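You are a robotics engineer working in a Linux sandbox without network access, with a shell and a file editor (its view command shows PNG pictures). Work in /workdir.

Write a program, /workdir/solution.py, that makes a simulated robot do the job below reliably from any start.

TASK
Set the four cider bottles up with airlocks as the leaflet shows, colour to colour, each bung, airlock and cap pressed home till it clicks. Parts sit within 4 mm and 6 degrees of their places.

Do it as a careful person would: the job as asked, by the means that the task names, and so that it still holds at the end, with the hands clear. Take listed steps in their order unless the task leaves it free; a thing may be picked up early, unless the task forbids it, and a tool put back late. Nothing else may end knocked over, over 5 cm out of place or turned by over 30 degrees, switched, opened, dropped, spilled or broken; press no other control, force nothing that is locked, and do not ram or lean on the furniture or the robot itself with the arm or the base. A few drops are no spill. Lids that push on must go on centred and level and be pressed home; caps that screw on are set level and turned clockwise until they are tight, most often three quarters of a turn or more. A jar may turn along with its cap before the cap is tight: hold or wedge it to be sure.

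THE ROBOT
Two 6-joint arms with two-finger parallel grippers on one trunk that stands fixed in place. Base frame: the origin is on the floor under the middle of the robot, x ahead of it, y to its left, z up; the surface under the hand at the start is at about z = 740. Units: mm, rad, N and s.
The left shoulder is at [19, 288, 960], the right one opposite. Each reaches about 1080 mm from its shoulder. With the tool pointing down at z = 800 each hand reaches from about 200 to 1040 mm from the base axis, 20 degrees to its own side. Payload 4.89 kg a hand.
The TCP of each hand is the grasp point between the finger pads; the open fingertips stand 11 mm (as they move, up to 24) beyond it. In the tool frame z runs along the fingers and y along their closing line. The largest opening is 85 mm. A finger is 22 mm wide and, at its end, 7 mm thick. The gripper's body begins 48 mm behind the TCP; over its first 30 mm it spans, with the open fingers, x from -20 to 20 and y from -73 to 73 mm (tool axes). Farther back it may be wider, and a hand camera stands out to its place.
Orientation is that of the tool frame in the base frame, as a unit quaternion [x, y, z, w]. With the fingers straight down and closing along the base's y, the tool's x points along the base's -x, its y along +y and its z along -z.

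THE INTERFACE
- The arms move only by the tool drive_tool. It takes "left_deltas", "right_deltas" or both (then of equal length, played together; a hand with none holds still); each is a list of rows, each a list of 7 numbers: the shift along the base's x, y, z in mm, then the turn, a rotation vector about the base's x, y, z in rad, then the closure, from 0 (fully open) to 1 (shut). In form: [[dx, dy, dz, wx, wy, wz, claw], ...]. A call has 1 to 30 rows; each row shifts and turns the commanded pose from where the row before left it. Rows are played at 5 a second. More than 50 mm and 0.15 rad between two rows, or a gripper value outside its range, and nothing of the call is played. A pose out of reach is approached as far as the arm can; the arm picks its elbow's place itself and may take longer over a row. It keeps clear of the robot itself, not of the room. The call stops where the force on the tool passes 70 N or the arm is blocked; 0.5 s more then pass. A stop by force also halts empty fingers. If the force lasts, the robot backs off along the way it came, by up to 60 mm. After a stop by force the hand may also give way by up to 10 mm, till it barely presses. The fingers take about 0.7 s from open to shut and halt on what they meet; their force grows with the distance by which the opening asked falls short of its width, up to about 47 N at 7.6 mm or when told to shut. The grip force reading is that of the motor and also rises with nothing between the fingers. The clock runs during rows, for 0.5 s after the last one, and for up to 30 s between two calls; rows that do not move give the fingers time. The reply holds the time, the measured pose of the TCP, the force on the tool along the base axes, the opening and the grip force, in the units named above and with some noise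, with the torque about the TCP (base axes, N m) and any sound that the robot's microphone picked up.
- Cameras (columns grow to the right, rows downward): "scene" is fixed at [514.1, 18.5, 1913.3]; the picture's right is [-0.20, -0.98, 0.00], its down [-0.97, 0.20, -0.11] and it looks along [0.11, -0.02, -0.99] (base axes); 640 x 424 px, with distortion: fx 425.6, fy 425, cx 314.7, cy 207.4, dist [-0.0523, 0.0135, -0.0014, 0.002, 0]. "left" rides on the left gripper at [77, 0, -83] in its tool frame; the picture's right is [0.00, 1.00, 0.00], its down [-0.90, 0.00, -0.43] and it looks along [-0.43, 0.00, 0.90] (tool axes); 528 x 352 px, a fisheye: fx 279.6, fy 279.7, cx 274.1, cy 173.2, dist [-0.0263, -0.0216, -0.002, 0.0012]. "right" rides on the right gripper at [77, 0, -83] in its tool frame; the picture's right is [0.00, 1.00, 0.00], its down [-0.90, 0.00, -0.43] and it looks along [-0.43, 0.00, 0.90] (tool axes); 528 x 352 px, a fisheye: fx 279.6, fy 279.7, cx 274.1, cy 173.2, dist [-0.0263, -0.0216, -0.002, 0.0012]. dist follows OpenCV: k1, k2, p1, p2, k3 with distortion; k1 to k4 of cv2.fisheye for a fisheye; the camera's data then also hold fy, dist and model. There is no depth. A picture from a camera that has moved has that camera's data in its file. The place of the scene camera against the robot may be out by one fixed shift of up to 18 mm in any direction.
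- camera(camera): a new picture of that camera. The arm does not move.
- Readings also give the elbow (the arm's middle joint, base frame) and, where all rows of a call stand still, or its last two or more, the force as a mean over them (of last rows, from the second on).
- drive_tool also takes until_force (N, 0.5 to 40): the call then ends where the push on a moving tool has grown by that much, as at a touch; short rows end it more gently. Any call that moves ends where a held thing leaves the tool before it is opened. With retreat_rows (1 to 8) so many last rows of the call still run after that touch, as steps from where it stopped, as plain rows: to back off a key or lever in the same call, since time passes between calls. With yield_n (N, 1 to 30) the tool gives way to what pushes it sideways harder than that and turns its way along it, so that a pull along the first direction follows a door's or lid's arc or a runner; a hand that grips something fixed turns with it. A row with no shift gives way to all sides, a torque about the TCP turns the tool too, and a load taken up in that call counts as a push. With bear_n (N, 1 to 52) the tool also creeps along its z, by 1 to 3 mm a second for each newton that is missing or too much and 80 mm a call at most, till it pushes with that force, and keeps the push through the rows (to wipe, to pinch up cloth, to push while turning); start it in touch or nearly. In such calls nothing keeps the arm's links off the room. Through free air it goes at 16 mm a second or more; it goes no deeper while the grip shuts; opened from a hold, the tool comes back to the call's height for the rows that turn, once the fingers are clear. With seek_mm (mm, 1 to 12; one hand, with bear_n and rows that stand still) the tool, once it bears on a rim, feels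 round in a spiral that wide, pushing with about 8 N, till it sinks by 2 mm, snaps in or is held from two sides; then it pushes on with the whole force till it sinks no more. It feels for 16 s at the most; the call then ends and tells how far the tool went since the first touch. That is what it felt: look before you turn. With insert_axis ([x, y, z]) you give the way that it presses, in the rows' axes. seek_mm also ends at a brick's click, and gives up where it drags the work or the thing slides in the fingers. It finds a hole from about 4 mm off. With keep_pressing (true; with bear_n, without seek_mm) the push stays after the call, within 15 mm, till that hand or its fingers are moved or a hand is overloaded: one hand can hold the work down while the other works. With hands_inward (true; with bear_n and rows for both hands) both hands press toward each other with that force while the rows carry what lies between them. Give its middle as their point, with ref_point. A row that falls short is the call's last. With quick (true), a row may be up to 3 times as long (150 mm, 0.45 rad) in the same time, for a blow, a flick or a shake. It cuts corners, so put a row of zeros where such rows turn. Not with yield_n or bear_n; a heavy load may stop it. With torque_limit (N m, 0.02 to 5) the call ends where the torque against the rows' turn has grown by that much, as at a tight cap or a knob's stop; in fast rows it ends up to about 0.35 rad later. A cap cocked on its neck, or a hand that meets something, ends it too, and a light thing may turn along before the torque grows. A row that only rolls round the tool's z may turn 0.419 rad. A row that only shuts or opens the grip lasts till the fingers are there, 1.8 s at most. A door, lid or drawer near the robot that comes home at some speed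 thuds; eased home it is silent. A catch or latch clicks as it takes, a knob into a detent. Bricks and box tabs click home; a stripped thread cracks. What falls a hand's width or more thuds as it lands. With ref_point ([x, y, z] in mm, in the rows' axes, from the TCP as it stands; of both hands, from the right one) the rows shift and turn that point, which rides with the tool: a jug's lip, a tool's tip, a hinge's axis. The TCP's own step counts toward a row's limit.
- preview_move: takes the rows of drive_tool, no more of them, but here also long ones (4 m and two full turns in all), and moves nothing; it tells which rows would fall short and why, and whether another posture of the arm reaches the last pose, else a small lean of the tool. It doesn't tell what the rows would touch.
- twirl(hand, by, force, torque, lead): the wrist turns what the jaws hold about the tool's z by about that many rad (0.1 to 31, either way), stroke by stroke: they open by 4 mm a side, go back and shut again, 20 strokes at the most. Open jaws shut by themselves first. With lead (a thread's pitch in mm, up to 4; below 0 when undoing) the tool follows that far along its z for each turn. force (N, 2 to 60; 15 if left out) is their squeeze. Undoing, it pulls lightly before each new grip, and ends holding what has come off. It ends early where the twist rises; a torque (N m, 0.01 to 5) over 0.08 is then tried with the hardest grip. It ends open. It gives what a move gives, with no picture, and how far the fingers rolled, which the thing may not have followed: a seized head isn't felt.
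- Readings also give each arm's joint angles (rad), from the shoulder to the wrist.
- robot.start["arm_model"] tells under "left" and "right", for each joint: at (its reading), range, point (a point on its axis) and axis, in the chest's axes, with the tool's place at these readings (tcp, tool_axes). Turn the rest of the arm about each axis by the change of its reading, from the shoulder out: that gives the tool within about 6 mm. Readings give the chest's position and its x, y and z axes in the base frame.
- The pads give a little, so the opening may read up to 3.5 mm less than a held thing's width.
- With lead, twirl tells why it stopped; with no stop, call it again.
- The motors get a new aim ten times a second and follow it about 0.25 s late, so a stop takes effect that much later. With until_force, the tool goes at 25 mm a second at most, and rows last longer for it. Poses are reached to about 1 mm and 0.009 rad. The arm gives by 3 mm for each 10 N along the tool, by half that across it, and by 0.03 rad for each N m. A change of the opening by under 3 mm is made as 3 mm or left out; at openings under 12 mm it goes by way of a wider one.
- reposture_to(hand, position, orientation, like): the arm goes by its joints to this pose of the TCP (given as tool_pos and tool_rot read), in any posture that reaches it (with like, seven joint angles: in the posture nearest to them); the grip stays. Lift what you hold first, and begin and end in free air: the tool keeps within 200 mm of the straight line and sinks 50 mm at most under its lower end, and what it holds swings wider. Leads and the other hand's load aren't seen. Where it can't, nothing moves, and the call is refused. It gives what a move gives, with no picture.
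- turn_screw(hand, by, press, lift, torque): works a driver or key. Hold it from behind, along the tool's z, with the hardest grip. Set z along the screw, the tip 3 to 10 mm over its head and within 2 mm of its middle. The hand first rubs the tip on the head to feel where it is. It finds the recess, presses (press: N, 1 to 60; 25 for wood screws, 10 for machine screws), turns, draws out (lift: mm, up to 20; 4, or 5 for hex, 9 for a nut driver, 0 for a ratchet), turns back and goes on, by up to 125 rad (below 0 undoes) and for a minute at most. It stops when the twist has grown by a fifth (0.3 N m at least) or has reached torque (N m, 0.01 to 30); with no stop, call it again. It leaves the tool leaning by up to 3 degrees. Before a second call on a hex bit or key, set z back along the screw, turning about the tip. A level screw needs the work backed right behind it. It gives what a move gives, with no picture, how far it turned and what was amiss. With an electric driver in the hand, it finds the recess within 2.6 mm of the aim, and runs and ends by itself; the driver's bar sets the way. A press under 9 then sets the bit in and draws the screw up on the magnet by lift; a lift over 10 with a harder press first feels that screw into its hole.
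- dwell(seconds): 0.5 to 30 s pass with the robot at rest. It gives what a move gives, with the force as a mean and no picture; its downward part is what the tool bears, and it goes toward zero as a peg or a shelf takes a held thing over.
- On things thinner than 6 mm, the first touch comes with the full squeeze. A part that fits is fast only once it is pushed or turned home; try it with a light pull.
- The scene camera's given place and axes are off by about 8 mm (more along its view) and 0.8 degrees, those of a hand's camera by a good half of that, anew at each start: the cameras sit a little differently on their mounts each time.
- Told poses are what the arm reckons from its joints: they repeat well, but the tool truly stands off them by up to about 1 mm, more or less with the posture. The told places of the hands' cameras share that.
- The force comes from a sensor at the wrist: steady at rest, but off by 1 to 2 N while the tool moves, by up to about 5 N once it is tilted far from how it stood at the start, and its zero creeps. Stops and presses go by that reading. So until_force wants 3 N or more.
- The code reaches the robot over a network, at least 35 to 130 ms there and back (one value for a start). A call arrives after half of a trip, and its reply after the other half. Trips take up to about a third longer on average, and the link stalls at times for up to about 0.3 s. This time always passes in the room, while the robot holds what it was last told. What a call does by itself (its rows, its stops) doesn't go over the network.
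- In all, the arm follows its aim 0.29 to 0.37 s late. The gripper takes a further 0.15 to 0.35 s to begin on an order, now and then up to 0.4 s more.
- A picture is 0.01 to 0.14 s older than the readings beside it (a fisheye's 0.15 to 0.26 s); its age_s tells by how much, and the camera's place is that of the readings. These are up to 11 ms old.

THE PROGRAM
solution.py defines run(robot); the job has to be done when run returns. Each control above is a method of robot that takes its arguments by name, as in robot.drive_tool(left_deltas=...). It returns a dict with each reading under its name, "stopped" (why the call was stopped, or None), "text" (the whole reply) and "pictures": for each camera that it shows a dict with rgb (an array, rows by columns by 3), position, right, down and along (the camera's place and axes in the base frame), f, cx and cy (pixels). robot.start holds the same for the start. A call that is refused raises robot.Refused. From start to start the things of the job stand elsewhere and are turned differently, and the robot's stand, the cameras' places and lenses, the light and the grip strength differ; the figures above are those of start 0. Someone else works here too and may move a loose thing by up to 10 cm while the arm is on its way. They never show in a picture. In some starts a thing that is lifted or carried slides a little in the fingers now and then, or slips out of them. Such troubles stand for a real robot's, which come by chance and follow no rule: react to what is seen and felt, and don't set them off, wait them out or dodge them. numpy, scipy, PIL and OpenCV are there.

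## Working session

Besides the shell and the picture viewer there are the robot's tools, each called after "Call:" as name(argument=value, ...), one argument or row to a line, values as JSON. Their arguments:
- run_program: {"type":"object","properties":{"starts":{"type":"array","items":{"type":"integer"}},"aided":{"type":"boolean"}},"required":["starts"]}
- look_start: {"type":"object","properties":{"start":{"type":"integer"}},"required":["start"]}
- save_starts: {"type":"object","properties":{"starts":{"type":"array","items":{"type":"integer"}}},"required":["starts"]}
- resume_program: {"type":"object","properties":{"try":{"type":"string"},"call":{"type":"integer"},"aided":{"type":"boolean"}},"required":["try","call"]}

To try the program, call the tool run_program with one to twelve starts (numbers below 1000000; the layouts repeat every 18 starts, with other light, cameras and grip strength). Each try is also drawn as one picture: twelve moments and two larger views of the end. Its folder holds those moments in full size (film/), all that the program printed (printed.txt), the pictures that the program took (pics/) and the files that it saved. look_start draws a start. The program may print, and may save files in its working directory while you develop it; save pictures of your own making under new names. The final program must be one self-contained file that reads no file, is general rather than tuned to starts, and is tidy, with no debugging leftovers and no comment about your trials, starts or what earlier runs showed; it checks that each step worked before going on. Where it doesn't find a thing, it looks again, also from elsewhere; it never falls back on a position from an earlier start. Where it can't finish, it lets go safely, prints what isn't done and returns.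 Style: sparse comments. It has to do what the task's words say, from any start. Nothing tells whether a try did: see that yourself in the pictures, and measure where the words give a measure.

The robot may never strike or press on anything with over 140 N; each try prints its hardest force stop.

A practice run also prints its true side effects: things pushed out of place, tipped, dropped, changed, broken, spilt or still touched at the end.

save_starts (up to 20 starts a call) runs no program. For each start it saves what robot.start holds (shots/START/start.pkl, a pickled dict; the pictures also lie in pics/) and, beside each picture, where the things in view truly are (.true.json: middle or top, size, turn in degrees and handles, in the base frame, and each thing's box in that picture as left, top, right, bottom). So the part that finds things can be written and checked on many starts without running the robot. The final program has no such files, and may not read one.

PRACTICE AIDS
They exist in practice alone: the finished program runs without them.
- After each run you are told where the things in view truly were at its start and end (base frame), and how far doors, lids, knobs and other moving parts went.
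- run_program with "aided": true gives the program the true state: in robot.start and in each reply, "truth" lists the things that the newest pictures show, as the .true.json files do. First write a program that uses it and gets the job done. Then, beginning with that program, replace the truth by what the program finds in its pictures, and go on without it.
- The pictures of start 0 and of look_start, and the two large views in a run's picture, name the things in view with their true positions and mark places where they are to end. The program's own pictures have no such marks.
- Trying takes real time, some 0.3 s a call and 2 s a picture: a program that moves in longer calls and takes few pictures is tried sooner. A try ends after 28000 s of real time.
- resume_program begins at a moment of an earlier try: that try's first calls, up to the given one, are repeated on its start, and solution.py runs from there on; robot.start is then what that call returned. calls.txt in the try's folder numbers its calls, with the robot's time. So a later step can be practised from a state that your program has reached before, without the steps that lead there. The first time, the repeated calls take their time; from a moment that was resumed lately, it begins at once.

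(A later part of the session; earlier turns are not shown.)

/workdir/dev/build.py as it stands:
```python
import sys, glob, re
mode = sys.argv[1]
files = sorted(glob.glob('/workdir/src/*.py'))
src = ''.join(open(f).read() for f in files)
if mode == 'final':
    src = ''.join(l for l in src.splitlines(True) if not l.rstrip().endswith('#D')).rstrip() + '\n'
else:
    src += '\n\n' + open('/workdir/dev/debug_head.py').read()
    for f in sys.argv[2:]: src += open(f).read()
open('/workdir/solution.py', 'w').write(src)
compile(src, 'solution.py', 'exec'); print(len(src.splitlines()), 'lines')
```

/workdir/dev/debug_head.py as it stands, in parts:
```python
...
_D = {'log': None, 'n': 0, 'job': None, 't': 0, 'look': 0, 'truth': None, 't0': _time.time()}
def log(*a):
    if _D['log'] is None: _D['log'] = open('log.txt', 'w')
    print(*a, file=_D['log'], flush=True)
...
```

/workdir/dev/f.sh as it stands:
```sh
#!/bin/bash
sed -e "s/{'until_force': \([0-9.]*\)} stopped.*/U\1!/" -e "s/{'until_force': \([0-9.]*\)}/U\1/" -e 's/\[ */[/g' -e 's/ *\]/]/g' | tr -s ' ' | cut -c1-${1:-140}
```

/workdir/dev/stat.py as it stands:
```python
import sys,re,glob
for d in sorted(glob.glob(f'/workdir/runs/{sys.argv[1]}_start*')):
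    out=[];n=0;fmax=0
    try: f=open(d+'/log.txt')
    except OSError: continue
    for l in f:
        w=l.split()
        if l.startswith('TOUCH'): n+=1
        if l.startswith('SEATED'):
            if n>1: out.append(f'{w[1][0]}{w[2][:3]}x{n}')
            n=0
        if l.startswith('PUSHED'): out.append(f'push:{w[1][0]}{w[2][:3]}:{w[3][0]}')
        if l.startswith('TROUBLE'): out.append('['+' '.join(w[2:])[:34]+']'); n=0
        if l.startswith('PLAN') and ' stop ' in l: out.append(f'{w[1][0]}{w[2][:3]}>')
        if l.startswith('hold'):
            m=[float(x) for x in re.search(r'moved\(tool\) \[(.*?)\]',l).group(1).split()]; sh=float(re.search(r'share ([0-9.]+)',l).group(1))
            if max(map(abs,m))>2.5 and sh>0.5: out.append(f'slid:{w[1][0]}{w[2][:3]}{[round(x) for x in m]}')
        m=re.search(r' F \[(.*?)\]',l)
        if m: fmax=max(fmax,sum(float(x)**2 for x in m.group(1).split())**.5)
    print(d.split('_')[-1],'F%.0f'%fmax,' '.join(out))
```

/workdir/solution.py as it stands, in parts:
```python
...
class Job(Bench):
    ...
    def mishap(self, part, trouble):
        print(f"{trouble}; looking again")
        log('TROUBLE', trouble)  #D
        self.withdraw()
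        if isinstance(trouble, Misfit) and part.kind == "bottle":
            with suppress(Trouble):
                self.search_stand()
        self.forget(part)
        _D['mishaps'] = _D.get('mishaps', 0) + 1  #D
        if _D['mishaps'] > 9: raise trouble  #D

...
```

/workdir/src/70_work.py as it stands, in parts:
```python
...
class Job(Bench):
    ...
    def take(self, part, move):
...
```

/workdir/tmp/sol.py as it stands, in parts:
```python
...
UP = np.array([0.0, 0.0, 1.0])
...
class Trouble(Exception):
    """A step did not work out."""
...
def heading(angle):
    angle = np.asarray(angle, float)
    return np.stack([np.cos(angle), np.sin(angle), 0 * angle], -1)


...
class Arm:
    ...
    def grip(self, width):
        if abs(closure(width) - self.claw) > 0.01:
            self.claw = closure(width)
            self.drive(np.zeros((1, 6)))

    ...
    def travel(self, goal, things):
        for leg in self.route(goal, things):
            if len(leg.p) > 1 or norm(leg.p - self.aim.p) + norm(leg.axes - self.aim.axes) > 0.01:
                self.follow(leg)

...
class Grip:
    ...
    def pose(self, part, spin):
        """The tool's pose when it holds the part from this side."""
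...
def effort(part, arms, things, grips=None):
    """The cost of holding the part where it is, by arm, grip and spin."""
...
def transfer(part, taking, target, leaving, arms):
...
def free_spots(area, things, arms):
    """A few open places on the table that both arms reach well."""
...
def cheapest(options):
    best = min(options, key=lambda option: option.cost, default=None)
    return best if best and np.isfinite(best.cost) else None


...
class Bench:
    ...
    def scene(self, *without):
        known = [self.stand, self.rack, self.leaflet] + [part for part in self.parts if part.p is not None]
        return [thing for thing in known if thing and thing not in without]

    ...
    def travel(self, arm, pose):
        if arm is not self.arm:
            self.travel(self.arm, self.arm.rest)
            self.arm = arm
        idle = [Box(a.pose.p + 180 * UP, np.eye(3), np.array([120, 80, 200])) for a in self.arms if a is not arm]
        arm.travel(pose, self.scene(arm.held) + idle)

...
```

```bash
cd /workdir && cp -r src tmp/src_r15 && python dev/stat.py 015; for s in 50 53; do grep -B9 -A28 "TROUBLE.*not in the hand" runs/015_start$s/log.txt | awk '/TROUBLE/{t=NR} !(t && NR>t+2 && NR<t+29 && /^   \./)' | dev/f.sh 210; done
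```

```text
start39 F44 rbotx2 push:gbun:T push:bbun:T push:bair:T
start49 F46 push:rbun:T push:ybun:T bair>
start50 F37 gbotx2 gbotx2 push:rbun:T [green bung is not in the hand] gair> push:yair:T push:bair:T
start51 F44 push:rbun:T push:bbun:T push:rair:T push:gair:T bair> bairx2
start52 F45 push:rbun:T push:gbun:T push:ybun:T push:rair:T push:yair:T push:bair:T
start53 F43 [red bottle is no longer there] [red bottle is not in the hand] [yellow bottle is not in the hand] push:gbun:T push:bbun:T rairx2 push:rair:T gairx2 push:yair:T
 .282 t434 l n2 [730.2 572.6 833.1] e [0.2 0.1 -0.1] 0.008 F [0.2 0.2 0.2] T [-0.04 0.02 0.01] w 60.3 
 .283 look left
sight green bung [729.93 572.26 753.] moved [-0.06 -0.25 0.] [-0. -0. 1.] share 0.89/94 overlap 0.96/2657
 .284 t435 l n2 [729.4 572.3 825.7] e [-0.5 0. -0.5] 0.005 F [0.2 0.1 -0.3] T [-0.03 0.04 0.03] w 60.3 
 .285 t438 l n13 [729.9 572.3 778.3] e [-0. 0. 0.1] 0.005 F [-0.1 0.1 -0.3] T [-0.01 -0.02 0.] w 60.3 U6 
 .286 look left
sight green bung [730.12 572.46 753.] moved [0.18 0.19 0.] [-0. -0. 1.] share 0.83/133 overlap 0.95/4983
 .287 t440 l n1 [730.1 572.5 779.5] e [0.2 0.2 1.3] 0.002 F [0.3 0.4 2.1] T [-0.05 0.1 0.] w 24.3 
 .288 t442 l n5 [729.7 572.2 808.] e [-0.2 -0.1 -0.2] 0.002 F [0.1 0.8 -1.] T [-0.13 0.01 -0.01] w 0.0 stopped in row 5 (left hand): the held thing left the tool; the commanded pose is now the measured one 
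TROUBLE the green bung is not in the hand
 .289 t443 l n1 [729.7 572.2 808.1] e [0. 0. 0.1] 0.000 F [0.1 0.8 -0.8] T [-0.11 0.01 -0.02] w 12.0 
 .290 t445 l n5 [729.5 572.3 853.2] e [-0.1 0.1 0.2] 0.000 F [0.2 0.2 -1.2] T [-0.04 0.03 -0.02] w 12.0 
search green bung [729.71 572.19 781.5]
found green bung [729.52 572.19 753.] [0. -0. 1.] 0.90 True
PLAN green bung [730. 572. 753.] left h16 w35 [15. 20. 350.] [754. 192. 881.] home 0.4
 .128 t219 l n3 [651.8 408.8 926.] e [-0.5 -0.2 -0.1] 0.002 F [-0.6 -0.3 0.3] T [0.06 -0.08 0.03] w 58.5 
 .129 look left
sight red bottle [658.95 392.41 805.] moved [0.21 -0.52 -0.] [-0. -0. 1.] share 0.90/70 overlap 0.91/1118
 .130 t220 l n2 [652.8 406.6 919.7] e [-0.4 -0.2 0.3] 0.003 F [0. 0.6 0.6] T [-0.05 0.02 -0.02] w 58.5 
 .131 t224 l n14 [657.8 395.3 873.2] e [-0. 0. 0.2] 0.002 F [-0.3 0.4 0.4] T [-0.04 -0.03 -0.01] w 58.5 U6 
 .132 look left
sight red bottle [658.94 392.42 805.] moved [-0.01 0.01 -0.] [-0. -0. 1.] share 0.97/93 overlap 0.91/2061
 .133 t226 l n1 [657.7 395.4 873.2] e [-0.1 0.1 0.2] 0.004 F [-1.2 0.4 0.5] T [-0.03 -0.11 0.] w 33.5 
 .134 t228 l n5 [657.7 394.9 903.] e [-0.1 -0.4 -0.] 0.002 F [0.1 0.3 -0.3] T [-0.04 0.01 -0.04] w 0.0 stopped in row 5 (left hand): the held thing left the tool; the commanded pose is now the measured one 
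TROUBLE the red bottle is not in the hand
 .135 t229 l n1 [657.7 395. 903.1] e [0. 0.1 0.1] 0.000 F [0. 0.2 -0.2] T [-0.03 -0.01 -0.04] w 12.0 
 .136 t231 l n5 [653.5 406. 946.9] e [0.2 0.3 0.4] 0.000 F [0.3 0.7 0.2] T [-0.07 0.04 -0.04] w 12.0 
search red bottle [658.94 392.06 834.8]
found red bottle [656.06 391.07 805.] [-0. -0. 1.] 0.92 True
sight red bottle [655.99 390.96 805.] moved [-0.07 -0.11 0.] [-0. -0. 1.] share 0.98/82 overlap 0.77/884
label red bottle 45.8 0.05 -> 37.9 0.79
PLAN red bottle [656. 391. 805.] left h56 w33 [-15. 260. 260.] [705. 176. 817.] home 0.7
--
 .225 look left
sight yellow bottle [741.95 336.48 805.] moved [0.16 -0.12 -0.] [0. -0. 1.] share 0.96/49 overlap 0.80/424
 .226 t377 l n2 [742.6 336.1 919.1] e [0.6 -0.4 0.2] 0.003 F [-0.2 -0.7 0.2] T [0.11 -0.04 -0.01] w 58.8 
 .227 t381 l n14 [742.5 336.6 871.1] e [0.5 0.1 0.2] 0.003 F [0.2 0.2 0.] T [-0.02 0.04 0.] w 58.8 U6 
 .228 look left
sight yellow bottle [741.71 336.71 805.] moved [-0.25 0.23 -0.] [-0. 0. 1.] share 0.97/73 overlap 0.78/1215
 .229 t383 l n1 [742.5 336.5 871.1] e [0.4 -0. 0.1] 0.003 F [0.2 -0.5 0.3] T [0.02 0.09 -0.01] w 33.5 
 .230 t384 l n5 [742.1 336.6 900.5] e [0. 0.1 -0.5] 0.003 F [0. 0. -4.8] T [0.01 0. -0.03] w 33.5 
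 .231 t386 l n6 [653.2 329.4 916.7] e [20.8 1. -4.2] 0.004 F [0.1 0.4 -0.4] T [-0.04 0.01 -0.02] w 0.0 stopped in row 5 (left hand): the held thing left the tool; the commanded pose is now the measured one 
TROUBLE the yellow bottle is not in the hand
 .232 t388 l n1 [653. 329.6 916.8] e [-0.2 0.2 0.1] 0.003 F [0.4 0.4 0.3] T [-0.04 0.04 -0.01] w 12.0 
 .233 t390 l n5 [652.9 329.6 961.9] e [-0.3 0.1 0.2] 0.003 F [0.5 0.4 -0.2] T [-0.05 0.06 -0.02] w 12.0 
search yellow bottle [652.91 329.61 850.6]
found yellow bottle [724.79 335.51 805.] [-0. -0. 1.] 0.93 True
sight yellow bottle [724.87 335.2 805.] moved [0.08 -0.32 0.] [-0. -0. 1.] share 0.98/84 overlap 0.82/1007
label yellow bottle 66.0 0.05 -> 59.7 0.83
PLAN yellow bottle [725. 335. 805.] left h56 w33 [15. 250. 250.] [705. 8. 817.] home 0.6
```

```bash
cd /workdir && cat dev/exp1.py; grep -v "^   \." runs/013_start33/log.txt | tail -25 | dev/f.sh 150; tail -3 runs/013_start33/calls.txt | cut -c1-200
```

```text
def run(robot):
    job = Job(robot); job.survey()
    def move_to(part, stop):
        things = job.scene(part)
        m = transfer(part, effort(part, job.arms, things), stop, effort(stop, job.arms, things), job.arms)
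        log_plan(part, m)
        if not np.isfinite(m.cost): raise Trouble('no plan')
        job.carry_out(part, 'red', m)
    def shoot(part, name):
        for d, angles in ((330, (2.0, -2.0)), (200, (0.5, 2.0, 3.6, 5.2))):
            for a in angles: log('SHOT', name, d, job.view_of(part.p, heading(a), d).n, part.p, part.axis)
    job.sight0 = job.sight
    def lenient(part, views):
        with suppress(Trouble): job.sight0(part, views)
    job.sight = lenient
    fl = [p for p in job.parts if p.kind == 'float']; caps = [p for p in job.parts if p.kind == 'cap']
    for part, r, a in ((fl[0], 10.5, 0.5), (caps[0], 20.5, 3.0), (fl[1], 10.5, 2.5), (caps[2], 20.5, 3.3)):
        try:
            spot = free_spots(job.area, job.scene(part), job.arms)[0]
            if a < 1 or part is caps[0]: shoot(part, 'upright')
            move_to(part, replace(part, p=spot + r * UP, axis=heading(a))); shoot(part, 'lying')
            if part is not fl[1]:
                move_to(part, replace(part, p=spot + HALF[part.kind] * UP, axis=-UP)); shoot(part, 'inverted')
        except Trouble as t:
            print(part, t); job.withdraw()
    arm = job.arms[1]
    ax = tool_axes(unit(np.array([0.67, -0.55, 0])), np.radians(60))
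    job.travel(arm, Pose(np.array([776, 105, 1061.]), ax))
    print(robot.preview_move(right_deltas=[[-30, -22, 0, 0, 0, 0, 0]] * 4)['text'][:700])
SHOT inverted 330 307 [559.53 0.17 746.] [-0. -0. -1.]
SHOT inverted 200 311 [559.53 0.17 746.] [-0. -0. -1.]
SHOT inverted 200 316 [559.53 0.17 746.] [-0. -0. -1.]
SHOT inverted 200 320 [559.53 0.17 746.] [-0. -0. -1.]
SHOT inverted 200 324 [559.53 0.17 746.] [-0. -0. -1.]
PLAN white float [546. 228. 758.] left h16 w21 [-45. 310. 180.] [640. -40. 750.] stop 3.6
sight white float [546.52 227.68 758.] moved [0.14 0.03 -0.] [-0. 0. 1.] share 1.00/36 overlap 0.97/1009
hold white float moved(tool) [-2.05 -1.61 -0.54] axis [-0.8 0.6 0.] [-0.79 0.61 -0.06] share 0.00/58 w 20.7
SHOT lying 330 353 [640.15 -39.86 750.5] [-0.8 0.6 0.]
SHOT lying 330 357 [640.15 -39.86 750.5] [-0.8 0.6 0.]
SHOT lying 200 361 [640.15 -39.86 750.5] [-0.8 0.6 0.]
SHOT lying 200 365 [640.15 -39.86 750.5] [-0.8 0.6 0.]
SHOT lying 200 369 [640.15 -39.86 750.5] [-0.8 0.6 0.]
SHOT lying 200 373 [640.15 -39.86 750.5] [-0.8 0.6 0.]
PLAN yellow cap [637. -149. 746.] right h11 w41 [-45. 280. 180.] [540. 220. 760.] stop 1.5
sight yellow cap [637.49 -148.4 746.] moved [0.17 0.59 -0.] [0. 0. 1.] share 0.90/88 overlap 0.95/3820
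sight yellow cap [637.93 -148.39 746.] moved [0.44 0.01 -0.] [0. 0. 1.] share 0.99/96 overlap 0.97/7317
hold yellow cap moved(tool) [-0.48 0.27 0.48] axis [-0.99 -0.16 0.] [-0.99 -0.16 0.] share 0.69/71 w 40.7
SHOT lying 330 403 [539.97 219.49 760.5] [-0.99 -0.16 0.]
SHOT lying 330 407 [539.97 219.49 760.5] [-0.99 -0.16 0.]
SHOT lying 200 411 [539.97 219.49 760.5] [-0.99 -0.16 0.]
SHOT lying 200 416 [539.97 219.49 760.5] [-0.99 -0.16 0.]
SHOT lying 200 420 [539.97 219.49 760.5] [-0.99 -0.16 0.]
SHOT lying 200 424 [539.97 219.49 760.5] [-0.99 -0.16 0.]
PLAN yellow cap [540. 219. 760.] left h-6 w41 [-180. 0. 0.] [540. 220. 746.] stop inf
424 680.3 s camera
425 682.9 s drive_tool
426 687.9 s drive_tool
```

```bash
cd /workdir && cat > dev/exp2.py <<'EOF'
_advance = Job.advance
_done = set()
def _tumbling(job, part, colour, doubts):
    _D['mishaps'] = 0
    if part.kind == 'bottle' or part in _done or part.p is None: return _advance(job, part, colour, doubts)
    _done.add(part)
    tilt, h = dict(red=(30, 45), green=(90, 12), yellow=(120, 30), blue=(60, 35))[colour]
    things = job.scene(part); spot = free_spots(job.area, things, job.arms)[0]; t = np.radians(tilt)
    taking = effort(part, job.arms, things)
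    stops = [replace(part, p=spot + (part.size + h) * UP, axis=np.cos(t) * UP + np.sin(t) * heading(a)) for a in (0.3, 2, 4.2)]
    m = cheapest([transfer(part, taking, s, effort(s, job.arms, things), job.arms) for s in stops])
    if not m: return _advance(job, part, colour, doubts)
    log('TUMBLE', part, tilt, m.target.p)
    job.take(part, m); job.travel(m.arm, m.grip.pose(m.target, m.leave_spin))
    m.arm.held = None; m.arm.grip(m.grip.width + 25)
    raise Trouble(f'xx {part} tumbled')
Job.advance = _tumbling
def print(*a):
    if 'looking again' not in a[0]: __import__('builtins').print(*a)
EOF
python dev/build.py dev dev/exp2.py
```

```text
1588 lines
```

Call:
run_program(
  starts=[49,51,52,46],
)

```text
start 49: the program crashed; ended at 3 s after 1 calls; force stops 0; side effects: none; picture: runs/016_start49/film.png
truly, at the start (base frame, mm): bottle stand middle [757.0, 100.0, 758.0], turned -92.0 degrees; red label bottle middle [796.0, 509.0, 805.0], turned -128.0 degrees; white float middle [574.0, 353.0, 758.0], turned 173.0 degrees; green label bottle middle [553.0, 128.0, 805.0], turned 146.0 degrees; white float middle [873.0, 226.0, 758.0], turned 12.0 degrees; yellow label bottle middle [845.0, 389.0, 805.0], turned -104.0 degrees; white float middle [606.0, 17.0, 758.0], turned 110.0 degrees; blue label bottle middle [553.0, 615.0, 805.0], turned 72.0 degrees; white float middle [523.0, -90.0, 758.0], turned 99.0 degrees; red bung middle [576.0, 483.0, 753.0], turned -129.0 degrees; red airlock middle [641.0, -185.0, 757.0], turned 161.0 degrees; red dust cap middle [872.0, -250.0, 746.0], turned 25.0 degrees; green bung middle [594.0, 244.0, 753.0], turned -170.0 degrees; green airlock middle [848.0, -160.0, 757.0], turned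 -71.0 degrees; green dust cap middle [899.0, -384.0, 746.0], turned 45.0 degrees; yellow bung middle [688.0, 466.0, 753.0], turned 160.0 degrees
truly, at the end (base frame, mm): bottle stand middle [757.0, 100.0, 758.0], turned -92.0 degrees; red label bottle middle [796.0, 509.0, 805.0], turned -128.0 degrees; white float middle [574.0, 353.0, 758.0], turned 173.0 degrees; green label bottle middle [553.0, 128.0, 805.0], turned 146.0 degrees; white float middle [873.0, 226.0, 758.0], turned 12.0 degrees; yellow label bottle middle [845.0, 389.0, 805.0], turned -104.0 degrees; white float middle [606.0, 17.0, 758.0], turned 110.0 degrees; blue label bottle middle [553.0, 615.0, 805.0], turned 72.0 degrees; white float middle [523.0, -90.0, 758.0], turned 99.0 degrees; red bung middle [576.0, 483.0, 753.0], turned -129.0 degrees; red airlock middle [641.0, -185.0, 757.0], turned 161.0 degrees; red dust cap middle [872.0, -250.0, 746.0], turned 25.0 degrees; green bung middle [594.0, 244.0, 753.0], turned -170.0 degrees; green airlock middle [848.0, -160.0, 757.0], turned -71.0 degrees; green dust cap middle [899.0, -384.0, 746.0], turned 45.0 degrees; yellow bung middle [688.0, 466.0, 753.0], turned 160.0 degrees
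Not done: red bottle, red bung, red airlock, red float, red cap, green bottle, green bung, green airlock, green float, green cap, yellow bottle, yellow bung, yellow airlock, yellow float, yellow cap, blue bottle, blue bung, blue airlock, blue float, blue cap.
Traceback (most recent call last):
  File "solution.py", line 1537, in run
    job.work()
    ~~~~~~~~^^
  File "solution.py", line 1518, in work
    self.survey()
    ~~~~~~~~~~~^^
  File "solution.py", line 1099, in survey
    arm.slide(arm.rest, 42)
    ~~~~~~~~~^^^^^^^^^^^^^^
  File "solution.py", line 852, in slide
    self.follow(between(self.aim, goal, stride), leeway)
    ~~~~~~~~~~~^^^^^^^^^^^^^^^^^^^^^^^^^^^^^^^^^^^^^^^^^
  File "solution.py", line 842, in follow
    touched = self.drive(np.vstack([rows, np.zeros(6)]), **options)
  File "solution.py", line 825, in drive
    trace(self, reply, len(chunk), options)  #D
    ~~~~~^^^^^^^^^^^^^^^^^^^^^^^^^^^^^^^^^^
  File "solution.py", line 1553, in trace
    log('   .%d t%.0f %s n%d' % (_D['n'], reply['t'], arm.name[0], n), arm.pose.p.round(1), 'e', (arm.pose.p - arm.aim.p).round(1), '%.3f' % norm(turn_vector(arm.pose.axes @ arm.aim.axes.T)), 'F', arm.force.round(1), 'T', arm.torque, 'w', arm.width, options or '', (reply['stopped'] or '')[:110], reply.get('heard') or '')
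    ~~~^^^^^^^^^^^^^^^^^^^^^^^^^^^^^^^^^^^^^^^^^^^^^^^^^^^^^^^^^^^^^^^^^^^^^^^^^^^^^^^^^^^^^^^^^^^^^^^^^^^^^^^^^^^^^^^^^^^^^^^^^^^^^^^^^^^^^^^^^^^^^^^^^^^^^^^^^^^^^^^^^^^^^^^^^^^^^^^^^^^^^^^^^^^^^^^^^^^^^^^^^^^^^^^^^^^^^^^^^^^^^^^^^^^^^^^^^^^^^^^^^^^^^^^^^^^^^^^^^^^^^^^^^^^^^^^^^^^^^^^^^^^^^^^^^^^^^^^^^^^^^^^^^^^^^^^^^^^
  File "solution.py", line 1549, in log
    print(*a, file=_D['log'], flush=True)
    ~~~~~^^^^^^^^^^^^^^^^^^^^^^^^^^^^^^^^
TypeError: print() got an unexpected keyword argument 'file'

start 51: the program crashed; ended at 3 s after 1 calls; force stops 0; side effects: none; picture: runs/016_start51/film.png
truly, at the start (base frame, mm): bottle stand middle [755.0, 50.0, 758.0], turned -90.0 degrees; red label bottle middle [825.0, 466.0, 805.0], turned 143.0 degrees; white float middle [872.0, 146.0, 758.0], turned 146.0 degrees; green label bottle middle [686.0, 521.0, 805.0], turned 127.0 degrees; white float middle [560.0, -127.0, 758.0], turned -38.0 degrees; yellow label bottle middle [758.0, 304.0, 805.0], turned -77.0 degrees; white float middle [547.0, 227.0, 758.0], turned -112.0 degrees; blue label bottle middle [645.0, 301.0, 805.0], turned 52.0 degrees; white float middle [864.0, -22.0, 758.0], turned 172.0 degrees; red bung middle [616.0, 177.0, 753.0], turned -161.0 degrees; red airlock middle [555.0, -327.0, 757.0], turned 56.0 degrees; red dust cap middle [661.0, -21.0, 746.0], turned 41.0 degrees; green bung middle [524.0, 371.0, 753.0], turned 128.0 degrees; green airlock middle [653.0, -394.0, 757.0], turned -117.0 degrees; green dust cap middle [848.0, -71.0, 746.0], turned 86.0 degrees; yellow bung middle [595.0, 554.0, 753.0], turned 145.0 degrees
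truly, at the end (base frame, mm): bottle stand middle [755.0, 50.0, 758.0], turned -90.0 degrees; red label bottle middle [825.0, 466.0, 805.0], turned 143.0 degrees; white float middle [872.0, 146.0, 758.0], turned 146.0 degrees; green label bottle middle [686.0, 521.0, 805.0], turned 127.0 degrees; white float middle [560.0, -127.0, 758.0], turned -38.0 degrees; yellow label bottle middle [758.0, 304.0, 805.0], turned -77.0 degrees; white float middle [547.0, 227.0, 758.0], turned -112.0 degrees; blue label bottle middle [645.0, 301.0, 805.0], turned 52.0 degrees; white float middle [864.0, -22.0, 758.0], turned 172.0 degrees; red bung middle [616.0, 177.0, 753.0], turned -161.0 degrees; red airlock middle [555.0, -327.0, 757.0], turned 56.0 degrees; red dust cap middle [661.0, -21.0, 746.0], turned 41.0 degrees; green bung middle [524.0, 371.0, 753.0], turned 128.0 degrees; green airlock middle [653.0, -394.0, 757.0], turned -117.0 degrees; green dust cap middle [848.0, -71.0, 746.0], turned 86.0 degrees; yellow bung middle [595.0, 554.0, 753.0], turned 145.0 degrees
Not done: red bottle, red bung, red airlock, red float, red cap, green bottle, green bung, green airlock, green float, green cap, yellow bottle, yellow bung, yellow airlock, yellow float, yellow cap, blue bottle, blue bung, blue airlock, blue float, blue cap.
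Traceback (most recent call last):
  File "solution.py", line 1537, in run
    job.work()
    ~~~~~~~~^^
  File "solution.py", line 1518, in work
    self.survey()
    ~~~~~~~~~~~^^
  File "solution.py", line 1099, in survey
    arm.slide(arm.rest, 42)
    ~~~~~~~~~^^^^^^^^^^^^^^
  File "solution.py", line 852, in slide
    self.follow(between(self.aim, goal, stride), leeway)
    ~~~~~~~~~~~^^^^^^^^^^^^^^^^^^^^^^^^^^^^^^^^^^^^^^^^^
  File "solution.py", line 842, in follow
    touched = self.drive(np.vstack([rows, np.zeros(6)]), **options)
  File "solution.py", line 825, in drive
    trace(self, reply, len(chunk), options)  #D
    ~~~~~^^^^^^^^^^^^^^^^^^^^^^^^^^^^^^^^^^
  File "solution.py", line 1553, in trace
    log('   .%d t%.0f %s n%d' % (_D['n'], reply['t'], arm.name[0], n), arm.pose.p.round(1), 'e', (arm.pose.p - arm.aim.p).round(1), '%.3f' % norm(turn_vector(arm.pose.axes @ arm.aim.axes.T)), 'F', arm.force.round(1), 'T', arm.torque, 'w', arm.width, options or '', (reply['stopped'] or '')[:110], reply.get('heard') or '')
    ~~~^^^^^^^^^^^^^^^^^^^^^^^^^^^^^^^^^^^^^^^^^^^^^^^^^^^^^^^^^^^^^^^^^^^^^^^^^^^^^^^^^^^^^^^^^^^^^^^^^^^^^^^^^^^^^^^^^^^^^^^^^^^^^^^^^^^^^^^^^^^^^^^^^^^^^^^^^^^^^^^^^^^^^^^^^^^^^^^^^^^^^^^^^^^^^^^^^^^^^^^^^^^^^^^^^^^^^^^^^^^^^^^^^^^^^^^^^^^^^^^^^^^^^^^^^^^^^^^^^^^^^^^^^^^^^^^^^^^^^^^^^^^^^^^^^^^^^^^^^^^^^^^^^^^^^^^^^^^
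  File "solution.py", line 1549, in log
    print(*a, file=_D['log'], flush=True)
    ~~~~~^^^^^^^^^^^^^^^^^^^^^^^^^^^^^^^^
TypeError: print() got an unexpected keyword argument 'file'

start 52: the program crashed; ended at 3 s after 1 calls; force stops 0; side effects: none; picture: runs/016_start52/film.png
truly, at the start (base frame, mm): bottle stand middle [731.0, 98.0, 758.0], turned -90.0 degrees; red label bottle middle [854.0, 528.0, 805.0], turned 122.0 degrees; white float middle [540.0, 26.0, 758.0], turned 88.0 degrees; green label bottle middle [683.0, 472.0, 805.0], turned -31.0 degrees; white float middle [822.0, 197.0, 758.0], turned -174.0 degrees; yellow label bottle middle [987.0, 401.0, 805.0], turned 45.0 degrees; white float middle [623.0, 39.0, 758.0], turned 5.0 degrees; blue label bottle middle [570.0, 232.0, 805.0], turned -40.0 degrees; white float middle [832.0, 17.0, 758.0], turned -106.0 degrees; red bung middle [552.0, 362.0, 753.0], turned 68.0 degrees; red airlock middle [538.0, -269.0, 757.0], turned -166.0 degrees; red dust cap middle [866.0, 77.0, 746.0], turned -58.0 degrees; green bung middle [592.0, 116.0, 753.0], turned 70.0 degrees; green airlock middle [605.0, -159.0, 757.0], turned -92.0 degrees; green dust cap middle [883.0, -270.0, 746.0], turned -95.0 degrees; yellow bung middle [714.0, 350.0, 753.0], turned -71.0 degrees
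truly, at the end (base frame, mm): bottle stand middle [731.0, 98.0, 758.0], turned -90.0 degrees; red label bottle middle [854.0, 528.0, 805.0], turned 122.0 degrees; white float middle [540.0, 26.0, 758.0], turned 88.0 degrees; green label bottle middle [683.0, 472.0, 805.0], turned -31.0 degrees; white float middle [822.0, 197.0, 758.0], turned -174.0 degrees; yellow label bottle middle [987.0, 401.0, 805.0], turned 45.0 degrees; white float middle [623.0, 39.0, 758.0], turned 5.0 degrees; blue label bottle middle [570.0, 232.0, 805.0], turned -40.0 degrees; white float middle [832.0, 17.0, 758.0], turned -106.0 degrees; red bung middle [552.0, 362.0, 753.0], turned 68.0 degrees; red airlock middle [538.0, -269.0, 757.0], turned -166.0 degrees; red dust cap middle [866.0, 77.0, 746.0], turned -58.0 degrees; green bung middle [592.0, 116.0, 753.0], turned 70.0 degrees; green airlock middle [605.0, -159.0, 757.0], turned -92.0 degrees; green dust cap middle [883.0, -270.0, 746.0], turned -95.0 degrees; yellow bung middle [714.0, 350.0, 753.0], turned -71.0 degrees
Not done: red bottle, red bung, red airlock, red float, red cap, green bottle, green bung, green airlock, green float, green cap, yellow bottle, yellow bung, yellow airlock, yellow float, yellow cap, blue bottle, blue bung, blue airlock, blue float, blue cap.
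Traceback (most recent call last):
  File "solution.py", line 1537, in run
    job.work()
    ~~~~~~~~^^
  File "solution.py", line 1518, in work
    self.survey()
    ~~~~~~~~~~~^^
  File "solution.py", line 1099, in survey
    arm.slide(arm.rest, 42)
    ~~~~~~~~~^^^^^^^^^^^^^^
  File "solution.py", line 852, in slide
    self.follow(between(self.aim, goal, stride), leeway)
    ~~~~~~~~~~~^^^^^^^^^^^^^^^^^^^^^^^^^^^^^^^^^^^^^^^^^
  File "solution.py", line 842, in follow
    touched = self.drive(np.vstack([rows, np.zeros(6)]), **options)
  File "solution.py", line 825, in drive
    trace(self, reply, len(chunk), options)  #D
    ~~~~~^^^^^^^^^^^^^^^^^^^^^^^^^^^^^^^^^^
  File "solution.py", line 1553, in trace
    log('   .%d t%.0f %s n%d' % (_D['n'], reply['t'], arm.name[0], n), arm.pose.p.round(1), 'e', (arm.pose.p - arm.aim.p).round(1), '%.3f' % norm(turn_vector(arm.pose.axes @ arm.aim.axes.T)), 'F', arm.force.round(1), 'T', arm.torque, 'w', arm.width, options or '', (reply['stopped'] or '')[:110], reply.get('heard') or '')
    ~~~^^^^^^^^^^^^^^^^^^^^^^^^^^^^^^^^^^^^^^^^^^^^^^^^^^^^^^^^^^^^^^^^^^^^^^^^^^^^^^^^^^^^^^^^^^^^^^^^^^^^^^^^^^^^^^^^^^^^^^^^^^^^^^^^^^^^^^^^^^^^^^^^^^^^^^^^^^^^^^^^^^^^^^^^^^^^^^^^^^^^^^^^^^^^^^^^^^^^^^^^^^^^^^^^^^^^^^^^^^^^^^^^^^^^^^^^^^^^^^^^^^^^^^^^^^^^^^^^^^^^^^^^^^^^^^^^^^^^^^^^^^^^^^^^^^^^^^^^^^^^^^^^^^^^^^^^^^^
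  File "solution.py", line 1549, in log
    print(*a, file=_D['log'], flush=True)
    ~~~~~^^^^^^^^^^^^^^^^^^^^^^^^^^^^^^^^
TypeError: print() got an unexpected keyword argument 'file'

start 46: the program crashed; ended at 3 s after 1 calls; force stops 0; side effects: none; picture: runs/016_start46/film.png
truly, at the start (base frame, mm): bottle stand middle [855.0, -50.0, 758.0], turned -90.0 degrees; red label bottle middle [914.0, 432.0, 805.0], turned -73.0 degrees; white float middle [700.0, 271.0, 758.0], turned 69.0 degrees; green label bottle middle [769.0, 312.0, 805.0], turned 164.0 degrees; white float middle [631.0, -236.0, 758.0], turned 35.0 degrees; yellow label bottle middle [933.0, 184.0, 805.0], turned 141.0 degrees; white float middle [672.0, -377.0, 758.0], turned 63.0 degrees; blue label bottle middle [831.0, 200.0, 805.0], turned -90.0 degrees; white float middle [615.0, -12.0, 758.0], turned -119.0 degrees; red bung middle [705.0, 193.0, 753.0], turned 106.0 degrees; red airlock middle [800.0, -526.0, 757.0], turned 76.0 degrees; red dust cap middle [706.0, -124.0, 746.0], turned 138.0 degrees; green bung middle [925.0, 309.0, 753.0], turned 168.0 degrees; green airlock middle [728.0, -225.0, 757.0], turned -42.0 degrees; green dust cap middle [900.0, -565.0, 746.0], turned 10.0 degrees; yellow bung middle [669.0, 332.0, 753.0], turned -80.0 degrees
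truly, at the end (base frame, mm): bottle stand middle [855.0, -50.0, 758.0], turned -90.0 degrees; red label bottle middle [914.0, 432.0, 805.0], turned -73.0 degrees; white float middle [700.0, 271.0, 758.0], turned 69.0 degrees; green label bottle middle [769.0, 312.0, 805.0], turned 164.0 degrees; white float middle [631.0, -236.0, 758.0], turned 35.0 degrees; yellow label bottle middle [933.0, 184.0, 805.0], turned 141.0 degrees; white float middle [672.0, -377.0, 758.0], turned 63.0 degrees; blue label bottle middle [831.0, 200.0, 805.0], turned -90.0 degrees; white float middle [615.0, -12.0, 758.0], turned -119.0 degrees; red bung middle [705.0, 193.0, 753.0], turned 106.0 degrees; red airlock middle [800.0, -526.0, 757.0], turned 76.0 degrees; red dust cap middle [706.0, -124.0, 746.0], turned 138.0 degrees; green bung middle [925.0, 309.0, 753.0], turned 168.0 degrees; green airlock middle [728.0, -225.0, 757.0], turned -42.0 degrees; green dust cap middle [900.0, -565.0, 746.0], turned 10.0 degrees; yellow bung middle [669.0, 332.0, 753.0], turned -80.0 degrees
Not done: red bottle, red bung, red airlock, red float, red cap, green bottle, green bung, green airlock, green float, green cap, yellow bottle, yellow bung, yellow airlock, yellow float, yellow cap, blue bottle, blue bung, blue airlock, blue float, blue cap.
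Traceback (most recent call last):
  File "solution.py", line 1537, in run
    job.work()
    ~~~~~~~~^^
  File "solution.py", line 1518, in work
    self.survey()
    ~~~~~~~~~~~^^
  File "solution.py", line 1099, in survey
    arm.slide(arm.rest, 42)
    ~~~~~~~~~^^^^^^^^^^^^^^
  File "solution.py", line 852, in slide
    self.follow(between(self.aim, goal, stride), leeway)
    ~~~~~~~~~~~^^^^^^^^^^^^^^^^^^^^^^^^^^^^^^^^^^^^^^^^^
  File "solution.py", line 842, in follow
    touched = self.drive(np.vstack([rows, np.zeros(6)]), **options)
  File "solution.py", line 825, in drive
    trace(self, reply, len(chunk), options)  #D
    ~~~~~^^^^^^^^^^^^^^^^^^^^^^^^^^^^^^^^^^
  File "solution.py", line 1553, in trace
    log('   .%d t%.0f %s n%d' % (_D['n'], reply['t'], arm.name[0], n), arm.pose.p.round(1), 'e', (arm.pose.p - arm.aim.p).round(1), '%.3f' % norm(turn_vector(arm.pose.axes @ arm.aim.axes.T)), 'F', arm.force.round(1), 'T', arm.torque, 'w', arm.width, options or '', (reply['stopped'] or '')[:110], reply.get('heard') or '')
    ~~~^^^^^^^^^^^^^^^^^^^^^^^^^^^^^^^^^^^^^^^^^^^^^^^^^^^^^^^^^^^^^^^^^^^^^^^^^^^^^^^^^^^^^^^^^^^^^^^^^^^^^^^^^^^^^^^^^^^^^^^^^^^^^^^^^^^^^^^^^^^^^^^^^^^^^^^^^^^^^^^^^^^^^^^^^^^^^^^^^^^^^^^^^^^^^^^^^^^^^^^^^^^^^^^^^^^^^^^^^^^^^^^^^^^^^^^^^^^^^^^^^^^^^^^^^^^^^^^^^^^^^^^^^^^^^^^^^^^^^^^^^^^^^^^^^^^^^^^^^^^^^^^^^^^^^^^^^^^
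  File "solution.py", line 1549, in log
    print(*a, file=_D['log'], flush=True)
    ~~~~~^^^^^^^^^^^^^^^^^^^^^^^^^^^^^^^^
TypeError: print() got an unexpected keyword argument 'file'
```

```bash
cd /workdir && head -n -2 dev/exp2.py > tmp/e && mv tmp/e dev/exp2.py && python dev/build.py dev dev/exp2.py && sed -i 's/        print(f"{trouble}; looking again")/        pass/' solution.py && tail -3 solution.py
```

```text
1586 lines
    m.arm.held = None; m.arm.grip(m.grip.width + 25)
    raise Trouble(f'xx {part} tumbled')
Job.advance = _tumbling
```

Call:
run_program(
  starts=[49,51,52,46],
)

```text
start 49: the program ran to its end; ended at 2425 s after 1366 calls; force stops 0; side effects: none; picture: runs/017_start49/film.png
truly, at the start (base frame, mm): bottle stand middle [757.0, 100.0, 758.0], turned -92.0 degrees; red label bottle middle [796.0, 509.0, 805.0], turned -128.0 degrees; white float middle [574.0, 353.0, 758.0], turned 173.0 degrees; green label bottle middle [553.0, 128.0, 805.0], turned 146.0 degrees; white float middle [873.0, 226.0, 758.0], turned 12.0 degrees; yellow label bottle middle [845.0, 389.0, 805.0], turned -104.0 degrees; white float middle [606.0, 17.0, 758.0], turned 110.0 degrees; blue label bottle middle [553.0, 615.0, 805.0], turned 72.0 degrees; white float middle [523.0, -90.0, 758.0], turned 99.0 degrees; red bung middle [576.0, 483.0, 753.0], turned -129.0 degrees; red airlock middle [641.0, -185.0, 757.0], turned 161.0 degrees; red dust cap middle [872.0, -250.0, 746.0], turned 25.0 degrees; green bung middle [594.0, 244.0, 753.0], turned -170.0 degrees; green airlock middle [848.0, -160.0, 757.0], turned -71.0 degrees; green dust cap middle [899.0, -384.0, 746.0], turned 45.0 degrees; yellow bung middle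 [688.0, 466.0, 753.0], turned 160.0 degrees
truly, at the end (base frame, mm): bottle stand middle [758.0, 100.0, 758.0], turned -92.0 degrees; red label bottle middle [761.0, 226.0, 817.0], turned -91.0 degrees; white float middle [753.0, -26.0, 930.0], turned 95.0 degrees; green label bottle middle [759.0, 142.0, 817.0], turned -92.0 degrees; white float middle [761.0, 223.0, 930.0], turned -111.0 degrees; yellow label bottle middle [756.0, 57.0, 817.0], turned -91.0 degrees; white float middle [759.0, 142.0, 930.0], turned -112.0 degrees; blue label bottle middle [755.0, -26.0, 817.0], turned -89.0 degrees; white float middle [757.0, 57.0, 930.0], turned 121.0 degrees; red bung middle [761.0, 226.0, 881.0], turned -18.0 degrees; red airlock middle [761.0, 226.0, 911.0], turned -177.0 degrees; red dust cap middle [761.0, 226.0, 948.0], turned 94.0 degrees; green bung middle [759.0, 142.0, 881.0], turned 59.0 degrees; green airlock middle [759.0, 142.0, 911.0], turned -32.0 degrees; green dust cap middle [759.0, 142.0, 948.0], turned 148.0 degrees; yellow bung middle [756.0, 57.0, 881.0], turned 123.0 degrees
All four bottles are set up.

start 51: the program ran to its end; ended at 2040 s after 1167 calls; force stops 0; side effects: none; picture: runs/017_start51/film.png
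truly, at the start (base frame, mm): bottle stand middle [755.0, 50.0, 758.0], turned -90.0 degrees; red label bottle middle [825.0, 466.0, 805.0], turned 143.0 degrees; white float middle [872.0, 146.0, 758.0], turned 146.0 degrees; green label bottle middle [686.0, 521.0, 805.0], turned 127.0 degrees; white float middle [560.0, -127.0, 758.0], turned -38.0 degrees; yellow label bottle middle [758.0, 304.0, 805.0], turned -77.0 degrees; white float middle [547.0, 227.0, 758.0], turned -112.0 degrees; blue label bottle middle [645.0, 301.0, 805.0], turned 52.0 degrees; white float middle [864.0, -22.0, 758.0], turned 172.0 degrees; red bung middle [616.0, 177.0, 753.0], turned -161.0 degrees; red airlock middle [555.0, -327.0, 757.0], turned 56.0 degrees; red dust cap middle [661.0, -21.0, 746.0], turned 41.0 degrees; green bung middle [524.0, 371.0, 753.0], turned 128.0 degrees; green airlock middle [653.0, -394.0, 757.0], turned -117.0 degrees; green dust cap middle [848.0, -71.0, 746.0], turned 86.0 degrees; yellow bung middle [595.0, 554.0, 753.0], turned 145.0 degrees
truly, at the end (base frame, mm): bottle stand middle [756.0, 50.0, 758.0], turned -90.0 degrees; red label bottle middle [756.0, 175.0, 817.0], turned -89.0 degrees; white float middle [756.0, 173.0, 930.0], turned -27.0 degrees; green label bottle middle [756.0, 91.0, 817.0], turned -91.0 degrees; white float middle [756.0, 8.0, 930.0], turned -16.0 degrees; yellow label bottle middle [756.0, 7.0, 817.0], turned -90.0 degrees; white float middle [757.0, -75.0, 930.0], turned 178.0 degrees; blue label bottle middle [756.0, -76.0, 817.0], turned -91.0 degrees; white float middle [756.0, 91.0, 930.0], turned 116.0 degrees; red bung middle [756.0, 175.0, 881.0], turned 171.0 degrees; red airlock middle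 [756.0, 175.0, 911.0], turned -36.0 degrees; red dust cap middle [756.0, 175.0, 948.0], turned 11.0 degrees; green bung middle [756.0, 91.0, 881.0], turned 130.0 degrees; green airlock middle [756.0, 91.0, 911.0], turned -157.0 degrees; green dust cap middle [756.0, 91.0, 948.0], turned -47.0 degrees; yellow bung middle [756.0, 7.0, 881.0], turned 94.0 degrees
All four bottles are set up.

start 52: the program ran to its end; ended at 2541 s after 1429 calls; force stops 0; side effects: none; picture: runs/017_start52/film.png
truly, at the start (base frame, mm): bottle stand middle [731.0, 98.0, 758.0], turned -90.0 degrees; red label bottle middle [854.0, 528.0, 805.0], turned 122.0 degrees; white float middle [540.0, 26.0, 758.0], turned 88.0 degrees; green label bottle middle [683.0, 472.0, 805.0], turned -31.0 degrees; white float middle [822.0, 197.0, 758.0], turned -174.0 degrees; yellow label bottle middle [987.0, 401.0, 805.0], turned 45.0 degrees; white float middle [623.0, 39.0, 758.0], turned 5.0 degrees; blue label bottle middle [570.0, 232.0, 805.0], turned -40.0 degrees; white float middle [832.0, 17.0, 758.0], turned -106.0 degrees; red bung middle [552.0, 362.0, 753.0], turned 68.0 degrees; red airlock middle [538.0, -269.0, 757.0], turned -166.0 degrees; red dust cap middle [866.0, 77.0, 746.0], turned -58.0 degrees; green bung middle [592.0, 116.0, 753.0], turned 70.0 degrees; green airlock middle [605.0, -159.0, 757.0], turned -92.0 degrees; green dust cap middle [883.0, -270.0, 746.0], turned -95.0 degrees; yellow bung middle [714.0, 350.0, 753.0], turned -71.0 degrees
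truly, at the end (base frame, mm): bottle stand middle [732.0, 98.0, 758.0], turned -90.0 degrees; red label bottle middle [733.0, 224.0, 817.0], turned -90.0 degrees; white float middle [732.0, -29.0, 930.0], turned -142.0 degrees; green label bottle middle [732.0, 141.0, 817.0], turned -90.0 degrees; white float middle [734.0, 223.0, 930.0], turned -117.0 degrees; yellow label bottle middle [732.0, 56.0, 817.0], turned -91.0 degrees; white float middle [731.0, 141.0, 930.0], turned -17.0 degrees; blue label bottle middle [732.0, -27.0, 817.0], turned -90.0 degrees; white float middle [731.0, 56.0, 930.0], turned 23.0 degrees; red bung middle [733.0, 224.0, 881.0], turned 44.0 degrees; red airlock middle [733.0, 224.0, 911.0], turned 164.0 degrees; red dust cap middle [733.0, 224.0, 948.0], turned -123.0 degrees; green bung middle [732.0, 141.0, 881.0], turned 91.0 degrees; green airlock middle [732.0, 141.0, 911.0], turned -92.0 degrees; green dust cap middle [732.0, 141.0, 948.0], turned 0.0 degrees; yellow bung middle [732.0, 56.0, 881.0], turned -57.0 degrees
All four bottles are set up.

start 46: the program ran to its end; ended at 4484 s after 2808 calls; force stops 0; side effects: ca lock yellow on the floor; picture: runs/017_start46/film.png
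truly, at the start (base frame, mm): bottle stand middle [855.0, -50.0, 758.0], turned -90.0 degrees; red label bottle middle [914.0, 432.0, 805.0], turned -73.0 degrees; white float middle [700.0, 271.0, 758.0], turned 69.0 degrees; green label bottle middle [769.0, 312.0, 805.0], turned 164.0 degrees; white float middle [631.0, -236.0, 758.0], turned 35.0 degrees; yellow label bottle middle [933.0, 184.0, 805.0], turned 141.0 degrees; white float middle [672.0, -377.0, 758.0], turned 63.0 degrees; blue label bottle middle [831.0, 200.0, 805.0], turned -90.0 degrees; white float middle [615.0, -12.0, 758.0], turned -119.0 degrees; red bung middle [705.0, 193.0, 753.0], turned 106.0 degrees; red airlock middle [800.0, -526.0, 757.0], turned 76.0 degrees; red dust cap middle [706.0, -124.0, 746.0], turned 138.0 degrees; green bung middle [925.0, 309.0, 753.0], turned 168.0 degrees; green airlock middle [728.0, -225.0, 757.0], turned -42.0 degrees; green dust cap middle [900.0, -565.0, 746.0], turned 10.0 degrees; yellow bung middle [669.0, 332.0, 753.0], turned -80.0 degrees
truly, at the end (base frame, mm): bottle stand middle [855.0, -50.0, 758.0], turned -90.0 degrees; red label bottle middle [855.0, 76.0, 817.0], turned -90.0 degrees; white float middle [700.0, 271.0, 758.0], turned 69.0 degrees; green label bottle middle [855.0, -8.0, 817.0], turned -91.0 degrees; white float middle [857.0, -174.0, 930.0], turned 156.0 degrees; yellow label bottle middle [855.0, -93.0, 817.0], turned -92.0 degrees; white float middle [672.0, -377.0, 758.0], turned 63.0 degrees; blue label bottle middle [856.0, -177.0, 817.0], turned -90.0 degrees; white float middle [854.0, -7.0, 930.0], turned 106.0 degrees; red bung middle [609.0, -39.0, 755.0], turned -112.0 degrees; red airlock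 middle [800.0, -526.0, 757.0], turned 76.0 degrees; red dust cap middle [706.0, -124.0, 746.0], turned 138.0 degrees; green bung middle [855.0, -8.0, 881.0], turned 107.0 degrees; green airlock middle [855.0, -8.0, 911.0], turned 158.0 degrees; green dust cap middle [855.0, -8.0, 948.0], turned -3.0 degrees; yellow bung middle [855.0, -93.0, 881.0], turned -106.0 degrees
Not done: red bung, red airlock, red float, red cap, yellow airlock, yellow float, yellow cap.
```

```bash
cd /workdir; python dev/stat.py 017 | sed 's/ tumbled//g'; grep -v "^   \." runs/017_start46/log.txt | awk '/TUMBLE red bung/{p=1} /TUMBLE green bung/{p=0} p' | head -40 | dev/f.sh 150
```

```text
start46 F35 bbotx2 [red bung] [green bung] [blue bung] push:bbun:T [green airlock] push:gair:T [yellow airlock] [yellow airlock was not found] [yellow airlock was not found] [yellow airlock was not found] [yellow airlock was not found] [yellow airlock was not found] [yellow airlock was not found] [yellow airlock was not found] [yellow airlock was not found] [yellow airlock was not found] [blue airlock] push:bair:T [yellow airlock was not found] [yellow airlock was not found] [yellow airlock was not found] [yellow airlock was not found] [yellow airlock was not found] [yellow airlock was not found] [yellow airlock was not found] [yellow airlock was not found] [yellow airlock was not found] [yellow airlock was not found] [white float] wflox2 [white float] wflox2 [green cap] gcap> [blue cap]
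start49 F35 bbotx2 [red bung] push:rbun:T [green bung] push:ybun:T [blue bung] [red airlock] rairx2 [green airlock] [yellow airlock] [blue airlock] bair> [white float] wflox2 [white float] wflox2 [white float] [white float was not found] wflo> slid:wflo[-3, -1, 0] wflox2 [red cap] [green cap] gcap> [blue cap]
start51 F37 [red bung] push:rbun:T [green bung] [blue bung] push:bbun:T [red airlock] push:rair:T [green airlock is no longer there] push:gair:T [yellow airlock] [blue airlock] bair> bairx2 [white float is not in the hand] wflox2 [white float] wflox2 [white float] wflox2 [red cap is no longer there] [green cap] gcap> [blue cap]
start52 F38 [red bung] rbun> [red bung is no longer there] push:rbun:T [green bung] push:gbun:T push:ybun:T [blue bung] bbun> [red airlock] rair> push:rair:T [green airlock] gair> [green airlock is no longer there] [yellow airlock] push:yair:T [blue airlock] bair> push:bair:T [white float] wflox2 [white float] wflox2 [white float] wflox6 [red cap] [green cap] gcap> [blue cap]
TUMBLE red bung 30 [640. -80. 807.04]
sight red bung [704.44 193.06 753.] moved [0.04 0.08 -0.] [0. 0. 1.] share 0.83/102 overlap 0.97/2475
sight red bung [704.13 193.06 753.] moved [-0.31 -0.01 -0.] [0. 0. 1.] share 0.81/135 overlap 0.97/4505
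TROUBLE xx red bung tumbled
search red bung [639.65 -79.99 806.64]
found red bung [609.27 -38.83 754.93] [-0.83 0.34 0.45] 0.83 True
PLAN red bung [609.27 -38.83 754.93] NONE
```

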